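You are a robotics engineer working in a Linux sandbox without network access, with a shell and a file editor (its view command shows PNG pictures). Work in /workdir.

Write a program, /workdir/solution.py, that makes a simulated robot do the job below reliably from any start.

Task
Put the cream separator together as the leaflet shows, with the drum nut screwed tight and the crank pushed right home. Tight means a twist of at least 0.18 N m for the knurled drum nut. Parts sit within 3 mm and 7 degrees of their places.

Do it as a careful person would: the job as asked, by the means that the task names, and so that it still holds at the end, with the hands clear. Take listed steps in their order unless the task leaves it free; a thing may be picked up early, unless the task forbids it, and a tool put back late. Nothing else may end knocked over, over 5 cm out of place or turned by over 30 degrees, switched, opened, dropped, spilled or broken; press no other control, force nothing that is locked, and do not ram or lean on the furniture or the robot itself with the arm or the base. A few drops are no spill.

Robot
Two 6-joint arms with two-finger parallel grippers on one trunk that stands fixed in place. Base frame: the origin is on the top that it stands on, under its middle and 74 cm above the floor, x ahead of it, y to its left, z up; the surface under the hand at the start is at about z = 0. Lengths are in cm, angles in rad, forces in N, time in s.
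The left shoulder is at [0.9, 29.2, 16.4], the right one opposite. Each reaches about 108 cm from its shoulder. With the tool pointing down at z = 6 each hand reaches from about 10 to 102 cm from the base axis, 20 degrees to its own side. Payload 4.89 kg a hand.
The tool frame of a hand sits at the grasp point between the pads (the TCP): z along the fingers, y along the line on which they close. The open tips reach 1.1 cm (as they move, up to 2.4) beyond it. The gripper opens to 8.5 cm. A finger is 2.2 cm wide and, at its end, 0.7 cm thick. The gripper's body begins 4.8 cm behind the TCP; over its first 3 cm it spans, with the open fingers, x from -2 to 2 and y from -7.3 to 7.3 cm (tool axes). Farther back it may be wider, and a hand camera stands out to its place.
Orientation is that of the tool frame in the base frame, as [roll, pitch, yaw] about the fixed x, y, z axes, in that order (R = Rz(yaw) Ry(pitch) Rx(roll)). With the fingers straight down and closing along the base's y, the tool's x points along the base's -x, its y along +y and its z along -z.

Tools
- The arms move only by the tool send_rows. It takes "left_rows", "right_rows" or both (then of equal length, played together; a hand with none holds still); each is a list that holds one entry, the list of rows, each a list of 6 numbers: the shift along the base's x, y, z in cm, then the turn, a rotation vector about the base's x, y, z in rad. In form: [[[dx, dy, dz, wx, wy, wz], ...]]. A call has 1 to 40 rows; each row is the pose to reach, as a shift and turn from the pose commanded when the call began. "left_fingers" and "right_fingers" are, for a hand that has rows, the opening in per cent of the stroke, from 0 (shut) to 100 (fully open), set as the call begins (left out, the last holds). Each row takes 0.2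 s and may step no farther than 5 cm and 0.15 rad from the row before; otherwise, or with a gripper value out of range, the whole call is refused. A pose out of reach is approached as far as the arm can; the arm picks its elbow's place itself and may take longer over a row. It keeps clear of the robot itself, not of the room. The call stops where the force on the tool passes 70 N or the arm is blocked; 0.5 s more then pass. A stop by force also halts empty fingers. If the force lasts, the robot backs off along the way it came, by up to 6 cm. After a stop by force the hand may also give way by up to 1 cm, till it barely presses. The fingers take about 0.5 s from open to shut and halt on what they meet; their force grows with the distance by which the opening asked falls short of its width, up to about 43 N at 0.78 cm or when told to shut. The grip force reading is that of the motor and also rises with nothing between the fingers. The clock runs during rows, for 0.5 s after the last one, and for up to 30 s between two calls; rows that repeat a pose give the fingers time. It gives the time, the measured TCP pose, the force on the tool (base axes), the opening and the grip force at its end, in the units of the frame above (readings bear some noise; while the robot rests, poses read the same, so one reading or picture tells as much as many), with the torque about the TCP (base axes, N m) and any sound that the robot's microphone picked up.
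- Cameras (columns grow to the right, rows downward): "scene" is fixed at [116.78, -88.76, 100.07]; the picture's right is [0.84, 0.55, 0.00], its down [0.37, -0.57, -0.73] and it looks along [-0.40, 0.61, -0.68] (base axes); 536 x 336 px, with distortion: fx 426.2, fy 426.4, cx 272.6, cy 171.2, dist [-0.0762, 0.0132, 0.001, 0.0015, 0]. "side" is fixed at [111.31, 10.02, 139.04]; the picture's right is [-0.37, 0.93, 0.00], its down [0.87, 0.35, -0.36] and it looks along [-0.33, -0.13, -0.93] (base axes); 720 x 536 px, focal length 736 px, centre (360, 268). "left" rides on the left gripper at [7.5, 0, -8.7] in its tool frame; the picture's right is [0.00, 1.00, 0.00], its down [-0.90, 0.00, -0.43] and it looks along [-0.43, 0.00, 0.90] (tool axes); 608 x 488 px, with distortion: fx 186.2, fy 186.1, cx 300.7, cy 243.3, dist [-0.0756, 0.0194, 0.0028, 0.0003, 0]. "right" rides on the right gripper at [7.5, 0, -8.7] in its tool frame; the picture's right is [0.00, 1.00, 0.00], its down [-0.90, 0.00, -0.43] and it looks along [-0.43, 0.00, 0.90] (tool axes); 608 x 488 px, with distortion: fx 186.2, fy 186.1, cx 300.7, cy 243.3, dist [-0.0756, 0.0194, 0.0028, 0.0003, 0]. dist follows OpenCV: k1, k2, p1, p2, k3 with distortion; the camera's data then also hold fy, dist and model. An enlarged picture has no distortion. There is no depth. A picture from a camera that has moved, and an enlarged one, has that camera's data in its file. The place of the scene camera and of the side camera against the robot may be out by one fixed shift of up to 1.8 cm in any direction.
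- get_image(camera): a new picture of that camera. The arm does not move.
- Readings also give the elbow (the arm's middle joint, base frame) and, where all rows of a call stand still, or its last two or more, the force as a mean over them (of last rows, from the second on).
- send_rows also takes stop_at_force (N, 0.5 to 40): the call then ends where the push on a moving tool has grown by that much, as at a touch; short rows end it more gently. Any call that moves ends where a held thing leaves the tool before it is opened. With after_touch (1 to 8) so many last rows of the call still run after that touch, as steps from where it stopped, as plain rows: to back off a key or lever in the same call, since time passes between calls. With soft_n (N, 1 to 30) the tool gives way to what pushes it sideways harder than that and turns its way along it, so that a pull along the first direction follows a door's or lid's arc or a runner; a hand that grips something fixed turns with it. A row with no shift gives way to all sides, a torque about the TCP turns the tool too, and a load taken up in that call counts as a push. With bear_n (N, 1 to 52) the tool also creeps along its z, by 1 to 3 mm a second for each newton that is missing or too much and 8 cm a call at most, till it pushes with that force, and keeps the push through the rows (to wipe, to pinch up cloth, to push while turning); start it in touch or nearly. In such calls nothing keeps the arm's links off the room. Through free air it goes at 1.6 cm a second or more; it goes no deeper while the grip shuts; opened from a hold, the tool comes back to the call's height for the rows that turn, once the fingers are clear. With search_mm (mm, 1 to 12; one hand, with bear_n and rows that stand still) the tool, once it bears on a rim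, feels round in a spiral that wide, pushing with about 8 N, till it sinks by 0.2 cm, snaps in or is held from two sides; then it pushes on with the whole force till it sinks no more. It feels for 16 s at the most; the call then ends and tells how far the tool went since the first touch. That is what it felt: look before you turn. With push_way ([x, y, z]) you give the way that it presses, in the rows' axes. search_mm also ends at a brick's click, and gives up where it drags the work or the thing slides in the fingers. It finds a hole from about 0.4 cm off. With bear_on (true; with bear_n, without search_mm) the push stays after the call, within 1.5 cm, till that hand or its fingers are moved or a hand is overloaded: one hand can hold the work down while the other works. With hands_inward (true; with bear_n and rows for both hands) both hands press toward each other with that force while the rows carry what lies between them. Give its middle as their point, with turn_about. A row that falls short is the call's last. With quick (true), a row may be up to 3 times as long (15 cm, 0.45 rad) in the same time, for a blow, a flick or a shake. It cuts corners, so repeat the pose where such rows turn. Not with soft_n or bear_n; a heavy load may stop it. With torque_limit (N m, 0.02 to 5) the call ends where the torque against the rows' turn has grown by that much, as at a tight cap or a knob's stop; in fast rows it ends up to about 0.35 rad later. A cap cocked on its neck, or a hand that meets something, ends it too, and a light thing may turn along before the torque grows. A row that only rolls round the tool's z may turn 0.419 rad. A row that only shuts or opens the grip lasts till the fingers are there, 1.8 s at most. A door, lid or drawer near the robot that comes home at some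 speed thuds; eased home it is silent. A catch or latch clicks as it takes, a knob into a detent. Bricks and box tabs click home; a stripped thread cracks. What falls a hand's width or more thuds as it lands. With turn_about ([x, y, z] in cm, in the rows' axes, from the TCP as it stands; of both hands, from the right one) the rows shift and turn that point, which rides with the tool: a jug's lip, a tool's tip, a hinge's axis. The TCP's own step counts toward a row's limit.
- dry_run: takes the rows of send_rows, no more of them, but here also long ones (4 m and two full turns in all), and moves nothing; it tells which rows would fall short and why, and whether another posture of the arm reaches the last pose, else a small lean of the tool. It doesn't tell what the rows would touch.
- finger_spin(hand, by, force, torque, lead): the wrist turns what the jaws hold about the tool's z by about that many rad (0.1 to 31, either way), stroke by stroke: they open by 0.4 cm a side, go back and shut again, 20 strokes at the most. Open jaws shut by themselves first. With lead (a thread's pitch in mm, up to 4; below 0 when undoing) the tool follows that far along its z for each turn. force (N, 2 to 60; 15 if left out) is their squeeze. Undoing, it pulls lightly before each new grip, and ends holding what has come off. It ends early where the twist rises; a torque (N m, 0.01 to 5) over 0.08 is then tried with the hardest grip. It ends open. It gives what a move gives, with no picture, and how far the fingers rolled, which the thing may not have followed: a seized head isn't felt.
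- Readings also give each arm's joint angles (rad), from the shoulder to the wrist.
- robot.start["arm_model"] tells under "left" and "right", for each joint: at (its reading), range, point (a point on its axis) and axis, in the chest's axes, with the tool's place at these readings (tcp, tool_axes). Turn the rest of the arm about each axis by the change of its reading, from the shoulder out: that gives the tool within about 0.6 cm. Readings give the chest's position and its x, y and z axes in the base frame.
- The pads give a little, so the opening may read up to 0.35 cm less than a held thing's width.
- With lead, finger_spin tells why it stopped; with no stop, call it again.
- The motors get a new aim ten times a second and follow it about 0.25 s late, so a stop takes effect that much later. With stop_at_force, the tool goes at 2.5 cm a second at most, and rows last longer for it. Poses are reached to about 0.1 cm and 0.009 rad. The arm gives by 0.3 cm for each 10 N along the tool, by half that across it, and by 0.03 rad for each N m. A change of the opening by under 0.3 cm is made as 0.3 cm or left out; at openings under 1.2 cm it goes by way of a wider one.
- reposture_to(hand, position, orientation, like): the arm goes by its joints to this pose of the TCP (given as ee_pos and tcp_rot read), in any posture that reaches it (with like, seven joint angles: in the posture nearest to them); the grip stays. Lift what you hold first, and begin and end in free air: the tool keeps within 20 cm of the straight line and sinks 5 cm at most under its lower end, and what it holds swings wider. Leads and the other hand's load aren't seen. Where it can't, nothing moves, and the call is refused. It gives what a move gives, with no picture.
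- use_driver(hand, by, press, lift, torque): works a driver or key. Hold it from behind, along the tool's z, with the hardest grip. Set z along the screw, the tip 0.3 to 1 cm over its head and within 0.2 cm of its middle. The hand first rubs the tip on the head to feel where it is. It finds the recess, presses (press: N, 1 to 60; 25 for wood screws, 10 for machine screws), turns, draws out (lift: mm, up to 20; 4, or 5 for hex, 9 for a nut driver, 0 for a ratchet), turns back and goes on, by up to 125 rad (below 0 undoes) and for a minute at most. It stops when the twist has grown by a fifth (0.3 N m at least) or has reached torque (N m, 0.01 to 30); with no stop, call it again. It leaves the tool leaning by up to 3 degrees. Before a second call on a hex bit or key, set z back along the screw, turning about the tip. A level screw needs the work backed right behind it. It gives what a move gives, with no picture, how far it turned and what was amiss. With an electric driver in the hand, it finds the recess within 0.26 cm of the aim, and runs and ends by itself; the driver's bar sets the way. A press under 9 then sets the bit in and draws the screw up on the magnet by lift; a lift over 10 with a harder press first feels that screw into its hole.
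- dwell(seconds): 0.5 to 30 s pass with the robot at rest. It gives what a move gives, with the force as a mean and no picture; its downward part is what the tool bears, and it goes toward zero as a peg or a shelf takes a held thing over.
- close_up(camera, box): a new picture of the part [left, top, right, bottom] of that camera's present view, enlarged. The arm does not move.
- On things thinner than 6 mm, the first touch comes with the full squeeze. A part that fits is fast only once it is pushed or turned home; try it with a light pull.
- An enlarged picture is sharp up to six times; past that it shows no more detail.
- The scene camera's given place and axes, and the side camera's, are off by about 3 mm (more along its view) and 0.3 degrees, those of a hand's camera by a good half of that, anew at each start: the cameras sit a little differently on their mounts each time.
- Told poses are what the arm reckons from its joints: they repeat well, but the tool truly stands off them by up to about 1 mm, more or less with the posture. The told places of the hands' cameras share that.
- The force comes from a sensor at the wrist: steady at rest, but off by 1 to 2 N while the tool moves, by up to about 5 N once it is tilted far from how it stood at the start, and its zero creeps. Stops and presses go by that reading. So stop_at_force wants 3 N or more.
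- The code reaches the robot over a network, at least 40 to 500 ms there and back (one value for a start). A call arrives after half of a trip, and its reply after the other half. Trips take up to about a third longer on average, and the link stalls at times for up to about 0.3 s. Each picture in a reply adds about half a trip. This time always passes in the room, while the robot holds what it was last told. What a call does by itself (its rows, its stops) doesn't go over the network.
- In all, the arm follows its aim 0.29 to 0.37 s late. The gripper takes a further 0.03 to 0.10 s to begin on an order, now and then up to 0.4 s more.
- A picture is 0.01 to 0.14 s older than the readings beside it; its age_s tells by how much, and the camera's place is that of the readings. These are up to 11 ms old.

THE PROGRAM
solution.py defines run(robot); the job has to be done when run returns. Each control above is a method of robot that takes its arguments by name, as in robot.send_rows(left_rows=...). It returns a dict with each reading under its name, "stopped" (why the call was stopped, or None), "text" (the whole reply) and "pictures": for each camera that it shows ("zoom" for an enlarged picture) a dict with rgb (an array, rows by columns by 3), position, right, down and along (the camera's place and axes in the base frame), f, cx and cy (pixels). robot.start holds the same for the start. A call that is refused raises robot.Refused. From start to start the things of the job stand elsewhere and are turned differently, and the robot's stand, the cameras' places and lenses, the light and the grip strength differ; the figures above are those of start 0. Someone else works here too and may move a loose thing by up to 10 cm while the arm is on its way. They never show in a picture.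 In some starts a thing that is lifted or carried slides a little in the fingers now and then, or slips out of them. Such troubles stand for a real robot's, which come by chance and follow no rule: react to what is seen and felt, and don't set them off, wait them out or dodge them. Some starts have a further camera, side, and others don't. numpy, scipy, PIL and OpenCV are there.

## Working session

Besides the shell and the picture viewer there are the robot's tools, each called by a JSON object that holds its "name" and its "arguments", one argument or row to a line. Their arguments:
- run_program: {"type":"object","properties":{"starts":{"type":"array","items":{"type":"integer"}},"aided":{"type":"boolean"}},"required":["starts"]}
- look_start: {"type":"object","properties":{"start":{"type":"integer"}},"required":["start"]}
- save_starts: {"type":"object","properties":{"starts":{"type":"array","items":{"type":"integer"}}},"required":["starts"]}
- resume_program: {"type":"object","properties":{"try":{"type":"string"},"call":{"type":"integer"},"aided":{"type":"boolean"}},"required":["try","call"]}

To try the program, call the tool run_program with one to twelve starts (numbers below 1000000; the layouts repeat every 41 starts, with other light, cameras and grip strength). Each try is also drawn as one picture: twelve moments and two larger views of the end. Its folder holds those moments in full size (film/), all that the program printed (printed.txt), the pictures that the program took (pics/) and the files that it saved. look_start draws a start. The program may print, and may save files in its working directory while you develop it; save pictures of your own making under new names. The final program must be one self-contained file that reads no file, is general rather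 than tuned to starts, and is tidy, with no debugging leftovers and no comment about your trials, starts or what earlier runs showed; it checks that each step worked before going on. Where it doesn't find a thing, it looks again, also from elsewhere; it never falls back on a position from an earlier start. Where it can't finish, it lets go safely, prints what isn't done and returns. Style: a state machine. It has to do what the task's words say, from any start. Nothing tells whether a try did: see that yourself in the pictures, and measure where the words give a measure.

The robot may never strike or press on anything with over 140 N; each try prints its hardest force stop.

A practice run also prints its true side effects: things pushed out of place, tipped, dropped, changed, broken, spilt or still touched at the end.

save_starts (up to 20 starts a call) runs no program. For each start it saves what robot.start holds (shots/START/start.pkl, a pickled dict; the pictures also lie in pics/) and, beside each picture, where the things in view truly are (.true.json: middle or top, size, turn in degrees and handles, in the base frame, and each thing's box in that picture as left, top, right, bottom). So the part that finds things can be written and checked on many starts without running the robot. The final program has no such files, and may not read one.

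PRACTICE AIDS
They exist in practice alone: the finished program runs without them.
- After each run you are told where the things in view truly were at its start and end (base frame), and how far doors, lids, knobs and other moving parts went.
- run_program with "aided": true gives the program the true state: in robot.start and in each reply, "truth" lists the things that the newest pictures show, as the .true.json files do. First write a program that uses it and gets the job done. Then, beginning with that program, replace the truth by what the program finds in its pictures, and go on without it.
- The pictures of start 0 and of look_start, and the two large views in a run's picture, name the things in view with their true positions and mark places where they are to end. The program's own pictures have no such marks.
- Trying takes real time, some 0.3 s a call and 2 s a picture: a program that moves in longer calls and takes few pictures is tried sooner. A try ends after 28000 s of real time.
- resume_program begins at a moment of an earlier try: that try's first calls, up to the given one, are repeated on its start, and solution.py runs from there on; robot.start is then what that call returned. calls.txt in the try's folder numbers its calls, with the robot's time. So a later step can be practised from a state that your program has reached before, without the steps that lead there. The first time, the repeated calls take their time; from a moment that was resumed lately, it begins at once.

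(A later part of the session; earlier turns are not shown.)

```bash
cd /workdir/dev; ls; wc -l *.py | tail -40
```

```text
_all.py
a_geom.py
b_parts.py
b_table.py
c_vis.py
d_arm.py
e1.py
e10.py
e11.py
e12.py
e13.py
e14.py
e15.py
e16.py
e17.py
e18.py
e19.py
e2.py
e20.py
e21.py
e22.py
e23.py
e24.py
e3.py
e4.py
e5.py
e6.py
e7.py
e8.py
e9.py
e_fix1.py
e_fix2.py
e_fix3.py
e_fix4.py
e_fix5.py
e_hand.py
ed.py
f_find.py
fl.sh
g_leaf.py
g_more.py
g_parts.py
g_plan.py
g_stand.py
geofit.py
h_job.py
lg.sh
lib0.py
mk.sh
ortho.py
t1.py
t_arm.py
t_armov.py
t_bias.py
t_brush.py
t_crank.py
t_crank2.py
t_det.py
t_det2.py
t_drum.py
t_fix.py
t_k47.py
t_k49.py
t_leaf.py
t_lean.py
t_loc0.py
t_mem.py
t_mos.py
t_mos2.py
t_n53.py
t_nr.py
t_plan.py
t_pour.py
t_push.py
t_rep.py
t_route.py
t_s2.py
t_seat.py
t_slide.py
t_st58.py
t_stat.py
t_tab.py
t_v.py
t_w10.py
t_w42.py
t_w9.py
t_why.py
t_x.py
top.sh
ut.py
x_lib.py
y_k.py
y_pour.py
y_seat.py
y_skip.py
y_touch.py
y_tq.py
z_dev.py
    25 t_det2.py
     6 t_drum.py
    13 t_fix.py
    25 t_k47.py
    25 t_k49.py
    10 t_leaf.py
    14 t_lean.py
     9 t_loc0.py
    13 t_mem.py
    11 t_mos.py
    15 t_mos2.py
    18 t_n53.py
    15 t_nr.py
    64 t_plan.py
    24 t_pour.py
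     8 t_push.py
    11 t_rep.py
    26 t_route.py
    12 t_s2.py
    19 t_seat.py
    12 t_slide.py
    17 t_st58.py
    14 t_stat.py
    17 t_tab.py
    24 t_v.py
    26 t_w10.py
     9 t_w42.py
    14 t_w9.py
    31 t_why.py
     8 t_x.py
    42 ut.py
    74 x_lib.py
     1 y_k.py
     7 y_pour.py
    18 y_seat.py
     5 y_skip.py
    25 y_touch.py
    17 y_tq.py
    95 z_dev.py
  7193 total
```

```bash
cd /workdir/dev; cat h_job.py
```

```text
# --------------------------------------------------------------- the job

State = enum.Enum("State", "SURVEY CHOOSE APPROACH TIP DRAG GRIP CARRY SET_DOWN AIM INSERT TIGHTEN SLIDE_ON RELEASE "
                           "PUSH_HOME CHECK INSPECT HUNT SEARCH FIND_STAND FOLLOW_LEAFLET STEP_BACK POUR REVIEW FINISH END")

SIDES = {"left": 1, "right": -1}
AREAS = {"left": np.array([(16, -3), (82, 58)]), "right": np.array([(16, -60), (82, 3)])}
SEEN = 0.33  # the share of a part's edges that a close look must confirm
TRIES = 24  # for each step
TIGHT = 0.22  # N m
THREAD = 1.5  # mm a turn
FIXTURE_ROUNDS = ((0.25, np.arange(-7.5, 8, 1.5)), (0.2, np.arange(-40, 41, 2)))
TIPPED = 0.15  # rad, of the seal on its pedestal


def raised(ring):
    """The level pose that a seal takes as its highest point is pinched, once it is tipped on its pedestal."""
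    high = level(heading(-ring.axis)) * (ring.tilt > TIPPED)
    return upright(np.r_[(ring.p - 0.1 * high)[:2], 2.4], heading(high))


class Job:
    """The state machine. Each state is a method that gives the next state."""

    def __init__(self, robot):
        self.link = Link(robot)
        self.hands = [Hand(self.link, side) for side in ("right", "left")]
        self.hand, self.onlooker = self.hands[0], Onlooker(self.link)
        self.fixtures, self.loose = [], []
        self.machine = None  # the stand with what has been put on it
        self.bench = None  # two corners (x, y) of what is known to be bench
        self.done = 0  # steps of the leaflet
        self.stages = []  # the machine's shape before each of them
        self.tries, self.searches, self.misses, self.pours = 0, 0, 0, 0
        self.shunned, self.dragged = [], []  # poses of the tool that failed, and directions in which the part was dragged
        self.target, self.plan = None, None
        self.spot = None  # where the part was last known to be
        self.stand_sought = False  # in this try
        self.brushed = False  # whether an upper arm may have pushed the leaflet aside since it was last seen
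        self.tight = False
        self.shifted = []  # parts that have left their places again

    def run(self):
        state = State.SURVEY
        while state is not State.END:
            try:
                state = getattr(self, state.name.lower())()
            except self.link.robot.Refused as refusal:
                print("The robot refused a call:", refusal)
                state = State.END if state is State.FINISH else State.FINISH

    # ---- helpers

    @property
    def step(self):
        return STEPS[self.done]

    @property
    def way(self):
        """The direction from which the present part comes to its place."""
        return self.machine.pose.R @ self.step.way

    @property
    def drop(self):
        """How far short of its place the held part is let go."""
        return self.step.drop + self.plan.grip.drop

    @property
    def known(self):
        return [thing for thing in [*self.fixtures, self.machine, *self.loose] if thing]

    def space(self, hand=None, without=None):
        """The room round a hand, with one thing left out."""
        hand = hand or self.hand
        other = self.hands[hand is self.hands[0]]
        return Space(hand, other.arm, other.joints if hand is self.hand else other.arm.solve(self.parking(other)),
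                     [thing for thing in self.known if thing is not without])

    def travel(self, goal, opening=None, joints=None):
        """Takes the working hand to a pose by a clear way. Tells whether it got there."""
        hand, space = self.hand, self.space()
        legs = plan_route(space, goal, opening, joints)
        if legs is None:
            return False
        hand.move(*legs, step=3.0 if hand.held else 4.5, opening=opening)
        self.brushed |= space.arm_room(hand.joints)[1] > 0.8
        return np.linalg.norm(hand.pose.p - goal.p) < 1 and np.linalg.norm(rotvec_of(goal.R @ hand.pose.R.T)) < 0.1

    def parking(self, hand):
        return pointing_down((29, 29 * SIDES[hand.side], 60))

    def use(self, hand):
        """Parks the working hand, if it is another, and works with this one from now on."""
        if hand is not self.hand:
            self.travel(self.parking(self.hand))
            if self.machine:
                self.machine.pose = self.machine.pose.shifted(hand.bias - self.hand.bias)
            self.hand = hand

    def overlook(self, shift=(0, 0)):
        """Pictures of the working hand's half of the bench, from two places."""
        hand, side, sights = self.hand, SIDES[self.hand.side], []
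        for x, y, middle in ((57, 32, 30), (53, 9, 13)):
            places = [pointing_down((x + shift[0] - back, (y + shift[1] - back) * side, 42)) for back in (0, 3, 6, 9)]
            postures = [self.space().posture(place, []) or (None, np.inf) for place in places]
            if self.travel(places[np.argmin([max(cost, 0.3) for _, cost in postures])], 8.5):
                sights.append([hand.look([[x + a, middle * side + y + b, 0] for a in (-15.5, 15.5) for b in (-18, 18)], 0)
                               for x in (33.5, 64) for y in (-17.5, 17.5)])
        return sights

    def look_round(self, points, height):
        """Pictures of these points from three sides, with the hand as little over this height as there is room for."""
        middle, views = (points.min(axis=0) + points.max(axis=0)) / 2 * [1, 1, 0], []
        if not self.hand.held:
            self.use(min(self.hands, key=lambda hand: abs(np.linalg.norm(middle - hand.arm.points[0]) - 50) - 25 * (hand is self.hand)))
        hand, space = self.hand, self.space()
        body = np.vstack([gripper(8.5).points[::7], *([hand.hold(hand.held.shape.hull)] if hand.held else [])])
        inward = unit((hand.arm.points[0] - middle) * [1, 1, 0])
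        for side in np.array([-2, 0, 2]) * np.sign(-wrap(hand.pose.yaw - np.pi) + 1e-6):
            for back, rise, more in itertools.product((0, 8, -8, 16), (0, 4, 9, 15), (0, -0.5, 0.5)):
                place = pointing_down(middle + back * inward + Z * (height + rise), side + more)
                posture = space.room(place(body)) > 1.5 and space.posture(place, [])
                if posture and self.travel(place, None if hand.held else 8.5, posture[0]):
                    views.append(hand.look(points))
                    break
        return views

    def find_leaflet(self, shift=(0, 0)):
        """Looks down on the leaflet's easel, which stands close to both upper arms."""
        if self.travel(pointing_down((33 + shift[0], (8 + shift[1]) * SIDES[self.hand.side], 52)), 8.5):
            view = TopView([self.hand.look([(x, y, 0) for x in (0, 45) for y in (-32, 48)], 0)])
            return find([leaflet], [([view], np.array([(18, -20), (48, 30)]))], (), FIXTURE_ROUNDS)
        return []

    def onlook(self, point, *others):
        """What the scene camera shows round a point near the machine. others are shapes and poses that may hide it."""
        return self.onlooker.look(point, self.machine, [blind for hand in self.hands for blind in hand.blinds], others)

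    def calibrate_camera(self, hand):
        """Looks at the bare stand from all round to learn how a hand's camera sits. Gives its pose, if it shows."""
        self.use(hand)
        views = []
        for height, yaw in ((27, -2), (15, -2), (15, 0), (27, 0), (27, 2), (15, 2)):
            if self.travel(pointing_down(self.machine.pose.p + Z * height, yaw), 8.5):
                views.append(hand.look(self.machine.points, 0.5))
        self.machine.pose, hand.correction = calibrate(STAND, self.machine.pose, views)
        return fit_shape(STAND, self.machine.pose, views, np.zeros(6)).support > SEEN * 0.7 and self.machine.pose

    def missing(self):
        """The parts that are still to be put on and whose places aren't known."""
        wanted = [step.part for step in STEPS[self.done:]]
        for thing in self.loose:
            if thing.part in wanted:
                wanted.remove(thing.part)
        return wanted

    def retry(self, why, state=State.CHOOSE):
        """Begins the step anew with empty fingers."""
        print(f"{self.step.part.name}: {why}")
        self.hand.held, self.tries, self.stand_sought = None, self.tries + 1, False
        return state if self.tries < TRIES else State.FINISH

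    def mislaid(self, why, spot):
        """Begins the step anew with a look round the spot where the part was; from near its place it may have slid home."""
        self.spot = spot
        near = np.linalg.norm((spot - self.machine.pose(self.step.seat.p))[:2]) < 6
        return self.retry(why, State.INSPECT if near else State.HUNT)

    def holds(self):
        """Whether the fingers still stand as wide as the part."""
        hand, grip = self.hand, self.plan.grip
        if hand.slipped:
            hand.slipped = False
            hand.fingers(grip.ask)
        return abs(hand.opening - grip.width) < 0.3

    def lost(self, in_the_air=True):
        """What to do when the fingers no longer hold the part as they took it."""
        hand = self.hand
        if in_the_air and hand.opening > self.plan.grip.ask + 0.15:
            return State.SET_DOWN
        spot = hand.load(self.step.part.shape.middle)
        self.let_go(4)
        return self.mislaid("it has left the fingers", spot)

    def follow_machine(self, views, *others):
        """Fits the machine's pose to pictures in which others may hide it. Tells whether they leave no need to seek it."""
        fit = fit_shape(self.machine.shape, self.machine.pose, views, (0.25, 0.25, 0.03, 0, 0, 0.01), others)
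        if fit.support > SEEN * 0.7:
            self.machine.pose = self.machine.pose.toward(fit.pose, min(fit.count / 150, 1) ** 2)
        return fit.support > SEEN * 0.7 or fit.count < 60 or self.stand_sought

    def engaged(self, thing):
        """Whether a thing has got hold of its place on the machine, or is just about to."""
        step, pose = self.step, self.machine.pose.inv() @ thing.pose
        out = (pose.p - step.seat.p) @ step.way
        return (out < step.mouth - 0.1 and np.linalg.norm(pose.p - step.seat.p - out * step.way) < 0.5
                and pose.tilt < 0.25 and (not thing.part.period or abs(wrap(pose.yaw - step.seat.yaw)) < 0.3))

    def handling(self, thing):
        """A search for the ways to bring this thing to its place; the working hand's space comes first in it."""
        spaces = [self.space(hand, thing) for hand in sorted(self.hands, key=lambda hand: hand is not self.hand)]
        return Handling(spaces, self.step, self.machine.pose, thing.pose.R, free_spots(spaces[0], thing, self.bench))

    def best_grasp(self, thing, hands=1, grips=None):
        """The best way to take a thing with the working hand, or with either of two; its cost is that of the whole way."""
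        sunk = thing.sunk(self.fixtures, 0.2)
        thing.pose = thing.pose.shifted(Z * sunk * (0 < sunk < 0.45))
        search, grips = self.handling(thing), grips or thing.part.grips
        if self.on_pedestal(thing):
            thing, grips = Thing(seal, raised(thing.pose)), RAISED_WALL if thing.pose.tilt > TIPPED else grips
        for rank, space in enumerate(search.spaces[:hands]):
            search.take(space, thing, grips, 0.5 * rank, shunned=self.shunned)
        plan = search.solve()
        if plan:
            plan.cost = search.cost
        return plan

    def best_set_down(self):
        """Where to put the held thing down so that the next grasp gets further; else, where to put it down at all."""
        hand, grip = self.hand, self.plan.grip
        search, shape = self.handling(Thing(self.step.part, hand.load)), self.step.part.shape
        search.put(search.spaces[0], grip, hand.hold)
        poses = [resting(shape, turn(Z * yaw) @ DOWN @ hand.hold.R, 1.0) for yaw in np.arange(8) * FULL / 8]
        poses = [pose.shifted(spot - pose(shape.middle) * [1, 1, 0]) for pose in poses for spot, _ in search.spots]
        return search.solve() or search.aside or plan_release(search.spaces[0], grip, hand.hold, poses, 3 * Z, hand.joints)

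    def on_pedestal(self, thing):
        return thing.part is seal and any(fixture.part is pedestal and np.linalg.norm(thing.middle - fixture.middle) < 1.6
                                          for fixture in self.fixtures)

    def measure(self, thing):
        """Looks closely at a thing under the hand and notes its pose. Tells whether it is there."""
        hand, space = self.hand, self.space(without=thing)
        others = beside(thing, self.known)
        views, spin = [hand.look(thing.points, 1.2)], 0.1 * bool(thing.part.period)
        fit = fit_anew(thing.shape, thing.pose, views, (0.5, 0.5, 0.1, 0.1, 0.1, spin), others, thing.pose.R)
        if fit.count < 60:
            fit = Fit(thing.pose)
        elif fit.support < SEEN * 0.7:
            return False
        levels = [*space.floor(fit.pose(thing.shape.hull)), 1.7 if thing.part in (seal, disc, brass_cone) else 0.0]
        rest = min(levels, key=lambda height: abs(height - fit.pose.p[2]))
        if max(fit.pose.tilt, thing.pose.tilt * self.on_pedestal(thing)) < 0.2 and abs(rest - fit.pose.p[2]) < 0.4:
            flat = Pose(fit.pose.p + views[0].rays(views[0].project(fit.pose.p)) * (rest - fit.pose.p[2])
                        / views[0].rays(views[0].project(fit.pose.p))[2], swing(fit.pose.axis, Z) @ fit.pose.R)
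            level_fit = fit_shape(thing.shape, flat, views, (0.2, 0.2, 0.02, 0, 0, spin), others)
            if level_fit.support > max(fit.support - 0.07, SEEN):
                thing.pose = level_fit.pose
                return True
        for yaw in (1.2, -1.2, 0.6, -0.6):
            aside = hand.pose.turned(turn(Z * yaw), thing.middle)
            joints = hand.arm.solve(aside, hand.joints)
            if joints is not None and self.travel(aside, joints=joints):
                views.append(hand.look(fit.pose(thing.shape.hull), 1.0))
                break
        fit = max((fit_anew(thing.shape, pose, views, (0.4, 0.4, 0.4, 0.1, 0.1, spin), others, pose.R)
                   for pose in (fit.pose, Pose(fit.pose.p, thing.pose.R))), key=lambda fit: fit.support)
        thing.pose = fit.pose
        return fit.support > SEEN

    def recheck(self, sights):
        """Follows the known loose things that have been shifted a little, and forgets those that are gone."""
        for thing in list(self.loose):
            views = [view for view in itertools.chain(*sights) if view.shows(view.project(thing.pose(thing.shape.hull))).all()]
            fit = fit_shape(thing.shape, thing.pose, views, (0.03, 0.03, 0.03, 0.01, 0.01, 0.01), beside(thing, self.known), (0.07,))
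            if fit.count > 60 and fit.support < SEEN * 0.8:
                if settle(thing, views, self.known, WIDE[:4]).support < SEEN * 1.2:
                    self.loose.remove(thing)

    def gather(self, part, sights, area):
        """Looks for a part in an area, however it lies, and makes sure of it from close by. Tells whether it is there."""
< truncated lines 275-525 >
...    return State.CARRY
        self.plan.tool = goal
        return State.INSERT

    def short(self):
        """How far the held part is from where it is to be let go."""
        return float((self.hand.load.p - (self.plan.tool @ self.hand.hold).p) @ self.way)

    def insert(self):
        """Lowers the part by feel, and presses it home."""
        hand, step, way = self.hand, self.step, self.way
        goal = self.plan.tool.shifted(-way * 0.25)
        hand.creep(goal, way, [step.mouth - self.drop + 0.25])
        if not self.holds():
            return self.lost(in_the_air=False)
        if step.part is drum and 0.3 < self.short() < 1.2:
            self.turn_onto_spindle()
        elif self.short() > 0.3:
            hand.bear(-way, 8, search_mm=3)
            if self.short() > 0.3 and self.holds():
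                hand.creep(goal.shifted(hand.pose.p - goal.p - way * ((hand.pose.p - goal.p) @ way)), way, force=6.0)
            elif step.seat.p[2] > SHAFT_TOP:  # feeling round drags the loose parts under it aside
                hand.move(hand.pose.shifted(0.7 * (goal.p - hand.pose.p) * [1, 1, 0]), step=0.3)
        if not self.holds():
            return self.lost(in_the_air=False)
        if self.short() > 0.3:
            hand.move(hand.pose.shifted(way * (step.travel - self.drop - self.short())), step=1.5)
            if not self.holds():
                return self.lost(in_the_air=False)
            self.misses += 1
            print(f"{step.part.name}: it doesn't go on")
            return State.AIM if self.misses < 3 else State.SET_DOWN
        if step.press:
            hand.bear(-way, step.press)
        return {nut: State.TIGHTEN, crank: State.SLIDE_ON}.get(step.part, State.RELEASE)

    def slide_on(self):
        """Slides the crank on as far as leaves room to open the fingers, so that it doesn't sag off its shaft."""
        hand, way, space, load = self.hand, self.way, self.space(), self.plan.tool @ self.hand.hold
        for more in (1.1, 0.8, 0.4, 0):
            plan = plan_release(space, self.plan.grip, hand.hold, [load.shifted(-way * more)], way * 0.5, hand.joints)
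            if plan and plan.cost < self.plan.cost + 1:
                break
        hand.move(hand.pose.shifted(-way * (self.short() + more)), step=0.3, stop_at_force=6.0)
        return State.RELEASE

    def turn_onto_spindle(self):
        """Turns the drum bottom under a light push till its square socket drops onto the spindle."""
        hand = self.hand
        for _ in range(6):
            start = hand.pose
            hand.play([start.turned(turn(-Z * 0.04 * (i + 1))) for i in range(8)], bear_n=5, torque_limit=0.1)
            if self.short() < 0.65 or not self.holds():
                break
        hand.move(hand.pose.turned(turn(Z * 0.05)))
        hand.bear(-Z, 8)

    def resists(self):
        """Turns the nut on slowly, in the hardest grip. Tells whether it resists as a tight one does."""
        hand = self.hand
        hand.move(hand.pose.turned(turn(Z * max(hand.joints[5] + 1 - hand.arm.high[5], 0))))
        hand.fingers(0.0)
        stopped = hand.play([hand.pose.turned(turn(-Z * 0.02 * (i + 1))) for i in range(40)], torque_limit=TIGHT)
        return "torque" in (stopped or "")

    def tighten(self):
        """Starts the nut on its thread, takes it at its full depth, and spins it down till it is tight.

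        A nut that lies the wrong way up slides down its thread and never gets tight.
        """
        hand, start, thing = self.hand, self.hand.pose, self.hand.held
        hand.play([start.turned(turn(-Z * 0.14 * (i + 1))) for i in range(27)], bear_n=5, torque_limit=0.15)
        thing.pose = hand.load
        high = max(thing.pose.p[2] - self.machine.pose(self.step.seat.p)[2], 0)
        above = hand.pose(Z * tip_reach(hand.opening))[2] - thing.pose.p[2] - 0.25
        if above > 0.1:
            hand.fingers(self.plan.grip.open)
            hand.move(hand.pose.shifted(-Z * above), step=0.5)
        for _ in range(int(high * 10 / THREAD * FULL / 14 + 1.8)):
            reply = self.link.call("finger_spin", hand=hand.side, by=14, force=25, torque=TIGHT + 0.08, lead=THREAD)
            self.tight = "torque asked" in reply["text"] or self.resists()
            if self.tight:
                break
        self.let_go(3)
        if self.tight:
            return State.CHECK
        self.tries += 5
        if high > 0.25:
            return self.retry("it doesn't get tight", State.INSPECT)
        thing.pose = thing.pose.turned(turn(X * np.pi), thing.middle)
        self.loose.append(thing)
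        return self.retry("it lies the wrong way up")

    def release(self):
        """Lets go of the part. The fingers rise over the machine's top, or come out from under the crank's hub."""
        hand, out = self.hand, self.plan.grip.way_out(self.hand.pose)
        if self.step.part is crank:
            self.let_go(4, 2 * unit(out * [1, 1, 0]) * (out[2] < 0.72))
            return State.PUSH_HOME
        top = max(self.machine.top, Thing(self.step.part, hand.load).top)
        self.let_go(max(5, (top + 1 - hand.pose(Z * tip_reach(0.0))[2]) * (out[2] > 0.9)))
        return State.CHECK

    def push_home(self):
        """Pushes the crank onto its shaft with the shut fingers, and takes them off upward, so that it doesn't follow."""
        way, seat, back = self.way, self.machine.pose @ self.step.seat, self.step.mouth + 0.6
        plans = filter(None, [plan_push(self.space(hand), seat(X * 2.4), way, back) for hand in self.hands])
        plan = min(plans, key=lambda plan: plan.cost + 1.5 * (plan.hand is not self.hand), default=None)
        if plan:
            self.loose.append(Thing(crank, seat.shifted(way * self.step.drop)))
            self.use(plan.hand)
            arrived = self.travel(plan.tool.shifted(way * back), 0.0, plan.joints)
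            self.loose.pop()
            if arrived:
                hand = self.hand
                hand.creep(plan.tool.shifted(-way * 0.4), way, (0.8, 1.6))
                hand.bear(-way, 10, rows=15)
                free = hand.pose.shifted(way * 0.3)
                hand.move(free, free.shifted(way * 0.2 + Z * 2.5), free.shifted(way * 2.5 + Z * 2.5), step=0.4)
        return State.CHECK

    def sits(self, views):
        """Whether the pictures show the part in its place, rather than short of it, or what it would hide there."""
        step, machine = self.step, self.machine
        free = np.r_[0.08 + 0.15 * step.way, 0.03, 0.03, 0.05 * bool(step.part.period)]
        seat, others = machine.pose @ step.seat, [(machine.shape, machine.pose)]
        fits = [fit_shape(step.part.shape, seat.shifted(self.way * out), views, free, others, frame=machine.pose.R)
                for out in (0, 0.5, 1.0)]
        fit = max(fits, key=lambda fit: fit.support + 0.02 * (fit is fits[0]))
        bare, covered = (fit_shape(machine.shape, machine.pose, views, np.zeros(6), others, (0.06,))
                         for others in ([], [(step.part.shape, fit.pose)]))
        hidden = (bare.support * bare.count - covered.support * covered.count) / max(bare.count - covered.count, 30)
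        return (fit.support > max(SEEN * 0.8, hidden) and np.linalg.norm(fit.pose.p - seat.p) < 0.28
                and np.linalg.norm(rotvec_of(fit.pose.R @ seat.R.T)) < 0.1 and (self.tight or step.part is not nut))

    def next_step(self):
        self.stages.append(self.machine.shape)
        self.machine.shape = self.machine.shape.joined(self.step.part.shape, self.step.seat)
        self.done, self.tries, self.misses, self.shunned, self.dragged = self.done + 1, 0, 0, [], []
        self.stand_sought = False
        return State.CHOOSE if self.done < len(STEPS) else State.REVIEW

    def check(self):
        """Looks whether the part that was just let go sits in its place."""
        shape, seat = self.step.part.shape, self.machine.pose @ self.step.seat
        views = [self.hand.look(seat(shape.hull), 2.5 if self.step.part is crank else 1.2)]
        found = self.follow_machine(views, (shape, seat))
        return self.next_step() if found and self.sits(views + self.onlook(seat.p, (shape, seat))) else State.INSPECT

    def inspect(self):
        """Looks from several sides whether the part is on the machine, in its place or on its way there."""
        step, machine = self.step, self.machine
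        seat = machine.pose @ step.seat
        outline = np.vstack([seat.shifted(self.way * out)(step.part.shape.hull) for out in (0, step.travel)])
        views = self.look_round(outline, max(machine.top, outline[:, 2].max()) + 5)
        if not self.follow_machine(views, (step.part.shape, seat)):
            return State.FIND_STAND
        seat = machine.pose @ step.seat
        views += self.onlook(seat.p, (step.part.shape, seat))
        if self.sits(views):
            return self.next_step()
        things = [settle(Thing(step.part, seat.shifted(self.way * out)), views, self.known, WIDE[1:])
                  for out in np.arange(0.3, step.travel, 0.6)]
        thing = max(things, key=lambda thing: thing.support * ((thing.pose.p - seat.p) @ self.way > -0.2))
        if thing.support > SEEN * 1.3 and (thing.pose.p - seat.p) @ self.way > -0.2:
            self.loose.append(thing)
            return self.retry("it doesn't sit in its place")
        self.spot = seat.p
        return self.retry("it isn't in its place", State.HUNT if step.part in self.missing() else State.CHOOSE)

    def hunt(self):
        """Looks round the spot where the part was last known to be, for it and for what it may have knocked aside."""
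        part, area = self.step.part, self.spot[:2] + 13 * AROUND
        under = np.vstack([thing.points for thing in self.known if thing.part is not leaflet])
        top = under[np.linalg.norm(under[:, :2] - self.spot[:2], axis=1) < 13, 2].max(initial=0)
        corners = np.array([(x, y, z) for x in area[:, 0] for y in area[:, 1] for z in (0, 0.5 * top)])
        sights = [[view] for view in self.look_round(corners, max(top + 12, 26))]
        before = self.missing()
        self.recheck(sights)
        for other in [part] + [other for other in set(self.missing()) if self.missing().count(other) > before.count(other)]:
            self.gather(other, sights, area)
        return State.CHOOSE

    def search(self):
        """Looks over the whole bench for the part, each time from other places."""
        shift = ((0, 0), (-7, -6), (6, 5), (7, -7), (-6, 6))[self.searches % 5]
        self.searches += 1
        for hand in sorted(self.hands, key=lambda hand: hand is not self.hand):
            self.use(hand)
            sights = self.overlook(shift)
            self.recheck(sights)
            if self.gather(self.step.part, sights, AREAS[hand.side]):
                return State.CHOOSE
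        self.tries += 4
        return self.retry("not found", State.INSPECT)

    def find_stand(self):
        """Looks for the machine round its old place, where it doesn't show."""
        machine, area = self.machine, self.machine.pose.p[:2] + 12 * AROUND
        corners = np.array([(x, y, 0) for x in area[:, 0] for y in area[:, 1]])
        views = self.look_round(corners, machine.top + 16)
        tops = [TopView([view], machine.top / 2, area + 12 * AROUND) for view in views]
        axes = [turn(Z * yaw) @ machine.pose.R for yaw in np.arange(-0.7, 0.71, 0.07)]
        poses = scan(Part("machine", machine.shape, period=FULL), tops, area, axes, (0.0,)) if views else []
        fits = [fit_shape(machine.shape, pose, views, (0.4, 0.4, 0.02, 0, 0, 0.05), blurs=WIDE) for pose in [machine.pose, *poses]]
        machine.pose = max(fits, key=lambda fit: fit.support).pose
        self.stand_sought = True
        return State.INSPECT if not self.hand.held else State.CARRY if self.holds() else self.lost()

    def follow_leaflet(self):
        """Looks where the leaflet stands now."""
        for thing, found in zip([thing for thing in self.fixtures if thing.part is leaflet], self.find_leaflet()):
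            if np.linalg.norm(found.middle - thing.middle) < 8:
                thing.pose = found.pose
        self.brushed = False
        return State.CHOOSE

    def step_back(self):
        """Takes the chamber off again, where the float lies in it so that no finger fits beside it."""
        self.loose.remove(self.target)
        self.done, self.pours, self.machine.shape = self.done - 1, self.pours + 1, self.stages.pop()
        self.target = Thing(chamber, self.machine.pose @ self.step.seat)
        self.loose.append(self.target)
        self.plan = self.best_grasp(self.target, 2, [TO_POUR])
        if self.plan is None:
            return State.CHOOSE
        self.use(self.plan.hand)
        return State.GRIP

    def pour(self):
        """Rolls the held chamber over, low over a free spot, and back again."""
        hand, space = self.hand, self.space()
        plan = plan_pour(space, hand.hold, free_spots(space, Thing(chamber, hand.load), self.bench))
        if plan and self.travel(plan.tool, joints=plan.joints):
            rolls = [plan.tool @ Pose(R=turn(Z * angle)) for angle in np.linspace(0, -np.copysign(2.8, plan.joints[5]), 13)]
            hand.move(rolls[1:])
            self.link.call("dwell", seconds=1.0)
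            hand.move([pose.shifted(Z * 4) for pose in rolls[::-1]])
        return State.CARRY if self.holds() else self.lost()

    def review(self):
        """Looks from three sides whether the parts that still show have kept their places."""
        views = self.look_round(self.machine.points, self.machine.top + 6)
        self.follow_machine(views)
        placed = {step.part: (step.part.shape, self.machine.pose @ step.seat) for step in STEPS}
        placed[stand] = STAND, self.machine.pose
        for part in (steel_spout, cream_spout, tank, stopper, crank):
            (shape, seat), others = placed[part], [placed[other] for other in placed if other is not part]
            fit = fit_shape(shape, seat, views, (0.05, 0.05, 0.05, 0.01, 0.01, 0.05 * bool(part.period)), others)
            turned = np.linalg.norm(rotvec_of(fit.pose.R @ seat.R.T))
            if fit.count > 60 and (fit.support < SEEN * 0.6 or np.linalg.norm(fit.pose.p - seat.p) > 0.3 or turned > 0.12):
                self.shifted.append(part.name)
        return State.FINISH

    def finish(self):
        """Lets go of what is held, takes the hands away and tells what isn't done."""
        hand = self.hand
        if hand.held:
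            lowest = hand.load(hand.held.shape.hull)[:, 2].min()
            hand.creep(hand.pose.shifted(-Z * lowest), Z, force=3.0)
            self.let_go(6)
        self.travel(self.parking(hand))
        left = self.shifted + [step.part.name for step in STEPS[self.done:]]
        print("Not in place: " + ", ".join(left) if left else "The separator is put together.")
        return State.END


def run(robot):
    Job(robot).run()
```

```bash
cd /workdir/dev; sed -n 272,528p h_job.py
```

```text
    def gather(self, part, sights, area):
        """Looks for a part in an area, however it lies, and makes sure of it from close by. Tells whether it is there."""
        found = locate(part, sights, area, self.known)[:3] if sights else []
        for thing in found:
            if thing.support > SEEN * 0.6:
                self.loose.append(thing)
                views, spot = self.look_round(thing.points, thing.top + 5), thing.middle
                self.loose.remove(thing)
                rivals = [settle(other, views, self.known) for other in found if np.linalg.norm(other.middle - spot) < 2.5]
                best = max(rivals, key=lambda rival: rival.support)
                if best.support > SEEN:
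                    self.loose.append(best)
                    return True
        return False

    def stand_off(self, plan, thing, distance):
        """Takes the open hand to where its finger tips are this far short of the thing."""
        out = plan.grip.way_out(plan.tool)
        inside = (thing.points @ out).max() - (plan.tool(gripper(plan.grip.open).hull) @ out).min()
        return self.travel(plan.tool.shifted(out * (min(inside, 3.5) + distance)), plan.grip.open, plan.joints)

    def reach_for(self, plan, thing):
        """Brings the open fingers round a thing. Tells whether they got there."""
        hand, out = self.hand, plan.grip.way_out(plan.tool)
        if not self.stand_off(plan, thing, 1.0):
            return False
        for force in (4.0, 5.0):
            hand.creep(plan.tool, out, force=force)
            if np.linalg.norm(hand.pose.p - plan.tool.p) < 0.2:
                return True
        hand.move(hand.pose.shifted(out * 3), step=1.5)
        return False

    def poke(self, thing, grips, stroke, force):
        """Sets the shut fingers by a thing, as one of grips tells, and takes them through the shifts of a stroke.

        Gives how far they got.
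        """
        hand, space = self.hand, self.space(without=thing)
        plans = filter(None, (plan_grasp(space, thing, tool, grip) for _, tool, grip in grasps(thing, grips)))
        plan = min(plans, key=lambda plan: plan.cost, default=None)
        if plan is None or not self.reach_for(plan, thing):
            return np.zeros(3)
        hand.play([plan.tool.shifted(shift) for shift in stroke], stop_at_force=force)
        reached = hand.pose.p - plan.tool.p
        hand.move(hand.pose.shifted(0.3 * (Z - unit(stroke[-1]) * [1, 1, 0])), hand.pose.shifted(Z * 3), step=1.5)
        return reached

    def let_go(self, distance, first=0 * Z):
        """Opens the fingers and draws them off, after a first shift."""
        hand, grip = self.hand, self.plan.grip
        hand.fingers(grip.open)
        hand.held, free = None, hand.pose.shifted(first)
        hand.move([free, free.shifted(grip.way_out(free) * distance)], step=2.0)

    # ---- states

    def survey(self):
        """Finds the stand, learns both cameras' places on it, and finds all other things."""
        right, left = self.hands
        self.use(left)
        for shift in ((0, 0), (-6, -5), (5, 6)):
            self.fixtures, sights = self.fixtures or self.find_leaflet(shift), {}
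            for hand in (left, right):
                self.use(hand)
                sights[hand] = self.overlook(shift)
            middle = [TopView(views[-1]) for views in sights.values() if views]
            found = find([stand], [(middle, np.array([(30, -20), (75, 32)]))], self.fixtures, [(SEEN / 2, ())])
            self.machine = found[0] if found else None
            by_left = found and self.calibrate_camera(left)
            if by_left and self.calibrate_camera(right):
                left.bias = by_left.p - self.machine.pose.p
                break
            left.correction = right.correction = Pose()
        else:
            return State.FINISH
        for hand in self.hands:
            for view in itertools.chain(*sights[hand]):
                view.camera = view.camera @ hand.correction
        halves = {hand: [TopView(views) for views in sights[hand]] for hand in self.hands}
        for part, hand, area, rounds in ((mat, left, [(35, 15), (70, 55)], FIXTURE_ROUNDS),
                                         (tray, right, [(25, -50), (55, -10)], FIXTURE_ROUNDS),
                                         (tub, left, [(10, 40), (50, 80)], [(0.1, FIXTURE_ROUNDS[0][1])])):
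            self.fixtures += find([part], [(halves[hand], np.array(area))], self.fixtures, rounds)
        self.fixtures += [Thing(pedestal, thing.pose) for thing in self.fixtures if thing.part is tray]
        self.loose = find(self.missing(), [(halves[hand], AREAS[hand.side]) for hand in self.hands], self.known)
        for hand in self.hands:
            for part in self.missing():
                self.gather(part, sights[hand], AREAS[hand.side])
        under = np.vstack([thing.points[:, :2] for thing in self.known if thing.part is not tub])
        self.bench = np.array([under.min(axis=0) - [0, 4], under.max(axis=0) + [0, 4]])
        return State.CHOOSE

    def choose(self):
        """Picks the thing, the hand and the grasp for the present step."""
        things = [thing for thing in self.loose if thing.part is self.step.part]
        if self.brushed:
            return State.FOLLOW_LEAFLET
        if not things:
            return State.SEARCH
        on_machine = [thing for thing in things if self.machine.shape.distance(self.machine.pose, thing.points[::5]).min() < 0.6]
        things, options = on_machine or things, []
        if self.step.part is crank and self.engaged(things[0]):
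            self.loose.remove(things[0])
            return State.PUSH_HOME
        for thing in sorted(things, key=lambda thing: thing.pose.tilt + 0.01 * np.linalg.norm(thing.middle - self.machine.middle)):
            plan = self.best_grasp(thing, hands=2)
            options += [(thing, plan)] if plan else []
            if plan and plan.cost < 2:
                break
        if not options:
            self.target = things[0]
            return State.STEP_BACK if on_machine and self.step.part is milk_float and self.pours < 3 else State.DRAG
        self.target, self.plan = min(options, key=lambda option: option[1].cost)
        self.use(self.plan.hand)
        return State.APPROACH

    def approach(self):
        """Goes over the thing, looks whether and just how it lies there, and plans the grasp anew."""
        thing, plan = self.target, self.plan
        if not self.stand_off(plan, thing, 3.5):
            self.shunned.append(plan.tool)
            return self.retry("no way to it", State.CHOOSE if len(self.shunned) % 3 else State.DRAG)
        if not self.measure(thing):
            self.loose.remove(thing)
            return self.mislaid("it isn't where it was", thing.middle)
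        self.plan = self.best_grasp(thing)
        if self.on_pedestal(thing) and (self.plan is None or thing.pose.tilt < TIPPED):
            self.shunned += [plan.tool] * bool(self.tries)
            return State.TIP
        return State.GRIP if self.plan else self.retry("no way to take it")

    def tip(self):
        """Nudges the seal's rim off its pedestal and presses it down, so that the far side rises and a finger fits inside."""
        hand, ring = self.hand, self.target
        ring.pose = upright(np.r_[ring.pose.p[:2], LEVELS[2]])
        pinch = self.best_grasp(ring)
        if pinch is None:
            return self.retry("no way to take it")
        high = pinch.tool(Z * tip_reach(0.5) + X * 1.1 * np.sign(-pinch.tool.R[2, 0])) - ring.pose.p
        ring.pose = upright(ring.pose.p, heading(-high))
        out, shares = ring.pose.R[:, 0], np.arange(1, 13)[:, None] / 12
        nudged = self.poke(ring, BEHIND_RIM, 1.2 * out * shares, 4.0)
        ring.pose = ring.pose.shifted(out * max(nudged @ out - 0.3, 0))
        if not self.poke(ring, ON_RIM, 0.25 * out * shares ** 3 - 0.82 * Z * shares, 11.0).any():
            self.shunned.append(pinch.tool)
            return self.retry("no way to tip it")
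        ring.pose = ring.pose.turned(turn(np.cross(Z, out) * 0.28))
        self.plan, self.tries = pinch, self.tries + 1
        return State.APPROACH if self.tries < TRIES else State.FINISH

    def drag(self):
        """Drags a thing that the fingers can't get round toward free ground."""
        thing = self.target
        options = filter(None, [plan_drag(self.space(hand, thing), thing, self.bench, self.dragged) for hand in self.hands])
        plan, way = min(options, key=lambda option: option[0].cost + (option[0].hand is not self.hand), default=(None, None))
        if plan:
            self.use(plan.hand)
            self.dragged.append(way)
            if self.travel(plan.tool.shifted(Z * 2.5), 0.0, plan.joints):
                hand = self.hand
                hand.creep(plan.tool.shifted(-Z * 0.8), Z, force=3.0)
                hand.play([hand.pose.shifted(way * 0.4 * (i + 1)) for i in range(10)], bear_n=4, soft_n=8)
                hand.move(hand.pose.shifted(Z * 4), step=1.5)
        self.loose.remove(thing)
        return self.mislaid("there is no room to take it", thing.middle)

    def grip(self):
        """Takes the thing and lifts it clear."""
        hand, thing, plan = self.hand, self.target, self.plan
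        self.loose.remove(thing)
        reached = self.reach_for(plan, thing)
        if reached:
            hand.fingers(plan.grip.ask)
        if not reached or not self.holds():
            if reached:
                self.let_go(4)
            self.loose.append(thing)
            self.shunned.append(plan.tool)
            return self.retry("the fingers missed it", State.CHOOSE if len(self.shunned) % 3 else State.DRAG)
        hand.held, hand.hold = thing, hand.pose.inv() @ plan.tool @ plan.hold
        if thing.part is nut and self.engaged(thing):
            return State.TIGHTEN
        hand.move(hand.pose.shifted(Z * 2.5), step=1.0)
        if not self.holds():
            return self.lost(in_the_air=False)
        return State.POUR if plan.grip is TO_POUR else State.CARRY

    def carry(self):
        """Brings the part before its place, if it can go there as it is held. It stays low till it is by the machine."""
        hand, step, space = self.hand, self.step, self.space()
        plan = plan_seating(space, self.plan.grip, hand.hold, step, self.machine.pose, hand.joints)
        if plan is None:
            return State.SET_DOWN
        self.plan = plan
        goal = plan.tool.shifted(self.way * (step.travel - self.drop + 0.5))
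        foot = plan_foot(space, goal, plan.joints)
        if foot:
            self.travel(foot.tool, joints=foot.joints)
        arrived = self.holds() and self.travel(goal, joints=plan.joints)
        if not self.holds():
            return self.lost()
        return State.AIM if arrived else State.SET_DOWN

    def set_down(self):
        """Puts the part on a free spot, to take it anew. One that has slid out of its grip goes down by feel."""
        hand, thing = self.hand, self.hand.held
        plan = self.best_set_down()
        if plan is None:
            return State.FINISH
        self.travel(plan.tool.shifted(Z * (2 if self.holds() else 5)), joints=plan.joints)
        aimed, sure = plan.tool @ hand.hold, self.holds()
        if hand.opening < plan.grip.ask + 0.15:
            return self.lost()
        sure = sure and self.see_load()
        goal = aimed @ hand.hold.inv() if sure else plan.tool
        hand.creep(goal.shifted((hand.pose.p - goal.p) * [1, 1, 0] - Z * 1.2), Z, [1.2], force=3.0)
        thing.pose, self.spot = hand.load, hand.load(thing.shape.middle)
        sure = sure and self.holds() and thing.part.at_rest(thing.pose.R)
        self.let_go(5)
        self.loose += [thing] if sure else []
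        blocked, self.misses = self.misses >= 3, 0
        return self.retry("put down to be taken anew", State.HUNT if not sure else State.INSPECT if blocked else State.CHOOSE)

    def see_load(self, views=()):
        """Looks how the held thing sits in the fingers. Tells whether it shows there."""
        hand, thing, others = self.hand, self.hand.held, [(self.machine.shape, self.machine.pose)]
        views, best = [hand.look(hand.load(thing.shape.hull), 0.9), *views], Fit(hand.load)
        tool, pads = hand.pose, hand.pose(Z * (tip_reach(hand.opening) - 0.5))
        for shift, angle in [(0, 0), (0.6, 0), (0, 0.2), (0, -0.2), (1.2, 0), (0.6, 0.4), (0.6, -0.4)]:
            start = hand.load.shifted(-Z * shift).turned(turn(tool.R[:, 1] * angle), pads)
            fit = fit_shape(thing.shape, start, views, (0.3, 0.1, 0.2, 0.04, 0.1, 0.06), others, frame=tool.R)
            best = fit if fit.support > best.support + 0.03 else best
            if best.support > SEEN * 1.5:
                break
        hand.hold = tool.inv() @ best.pose
        return best.support > SEEN * 0.8

    def aim(self):
        """Looks at the part and the machine, and sets the part right before its place."""
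        hand, step, machine = self.hand, self.step, self.machine
        top = machine.points[np.linalg.norm(machine.points - hand.load.p, axis=1) < 16]
        if not self.follow_machine([hand.look(top, 0.5)], (hand.held.shape, hand.load)):
            return State.FIND_STAND
        seen = self.see_load(self.onlook(hand.load.p - 2 * self.way, (hand.held.shape, hand.load)))
        if not self.holds() or not seen:
            return self.lost()
        seat = machine.pose @ step.seat.shifted(step.way * self.drop)
        spin = heading(seat.R.T @ hand.load.R[:, 0])
        spin -= wrap(spin, step.part.period) if step.part.period else 0.0
        goal = seat @ Pose(R=turn(Z * spin)) @ hand.hold.inv()
        if np.linalg.norm(rotvec_of(goal.R @ self.plan.tool.R.T)) > 0.15:
            return State.CARRY
        self.plan.tool = goal
        return State.INSERT
```

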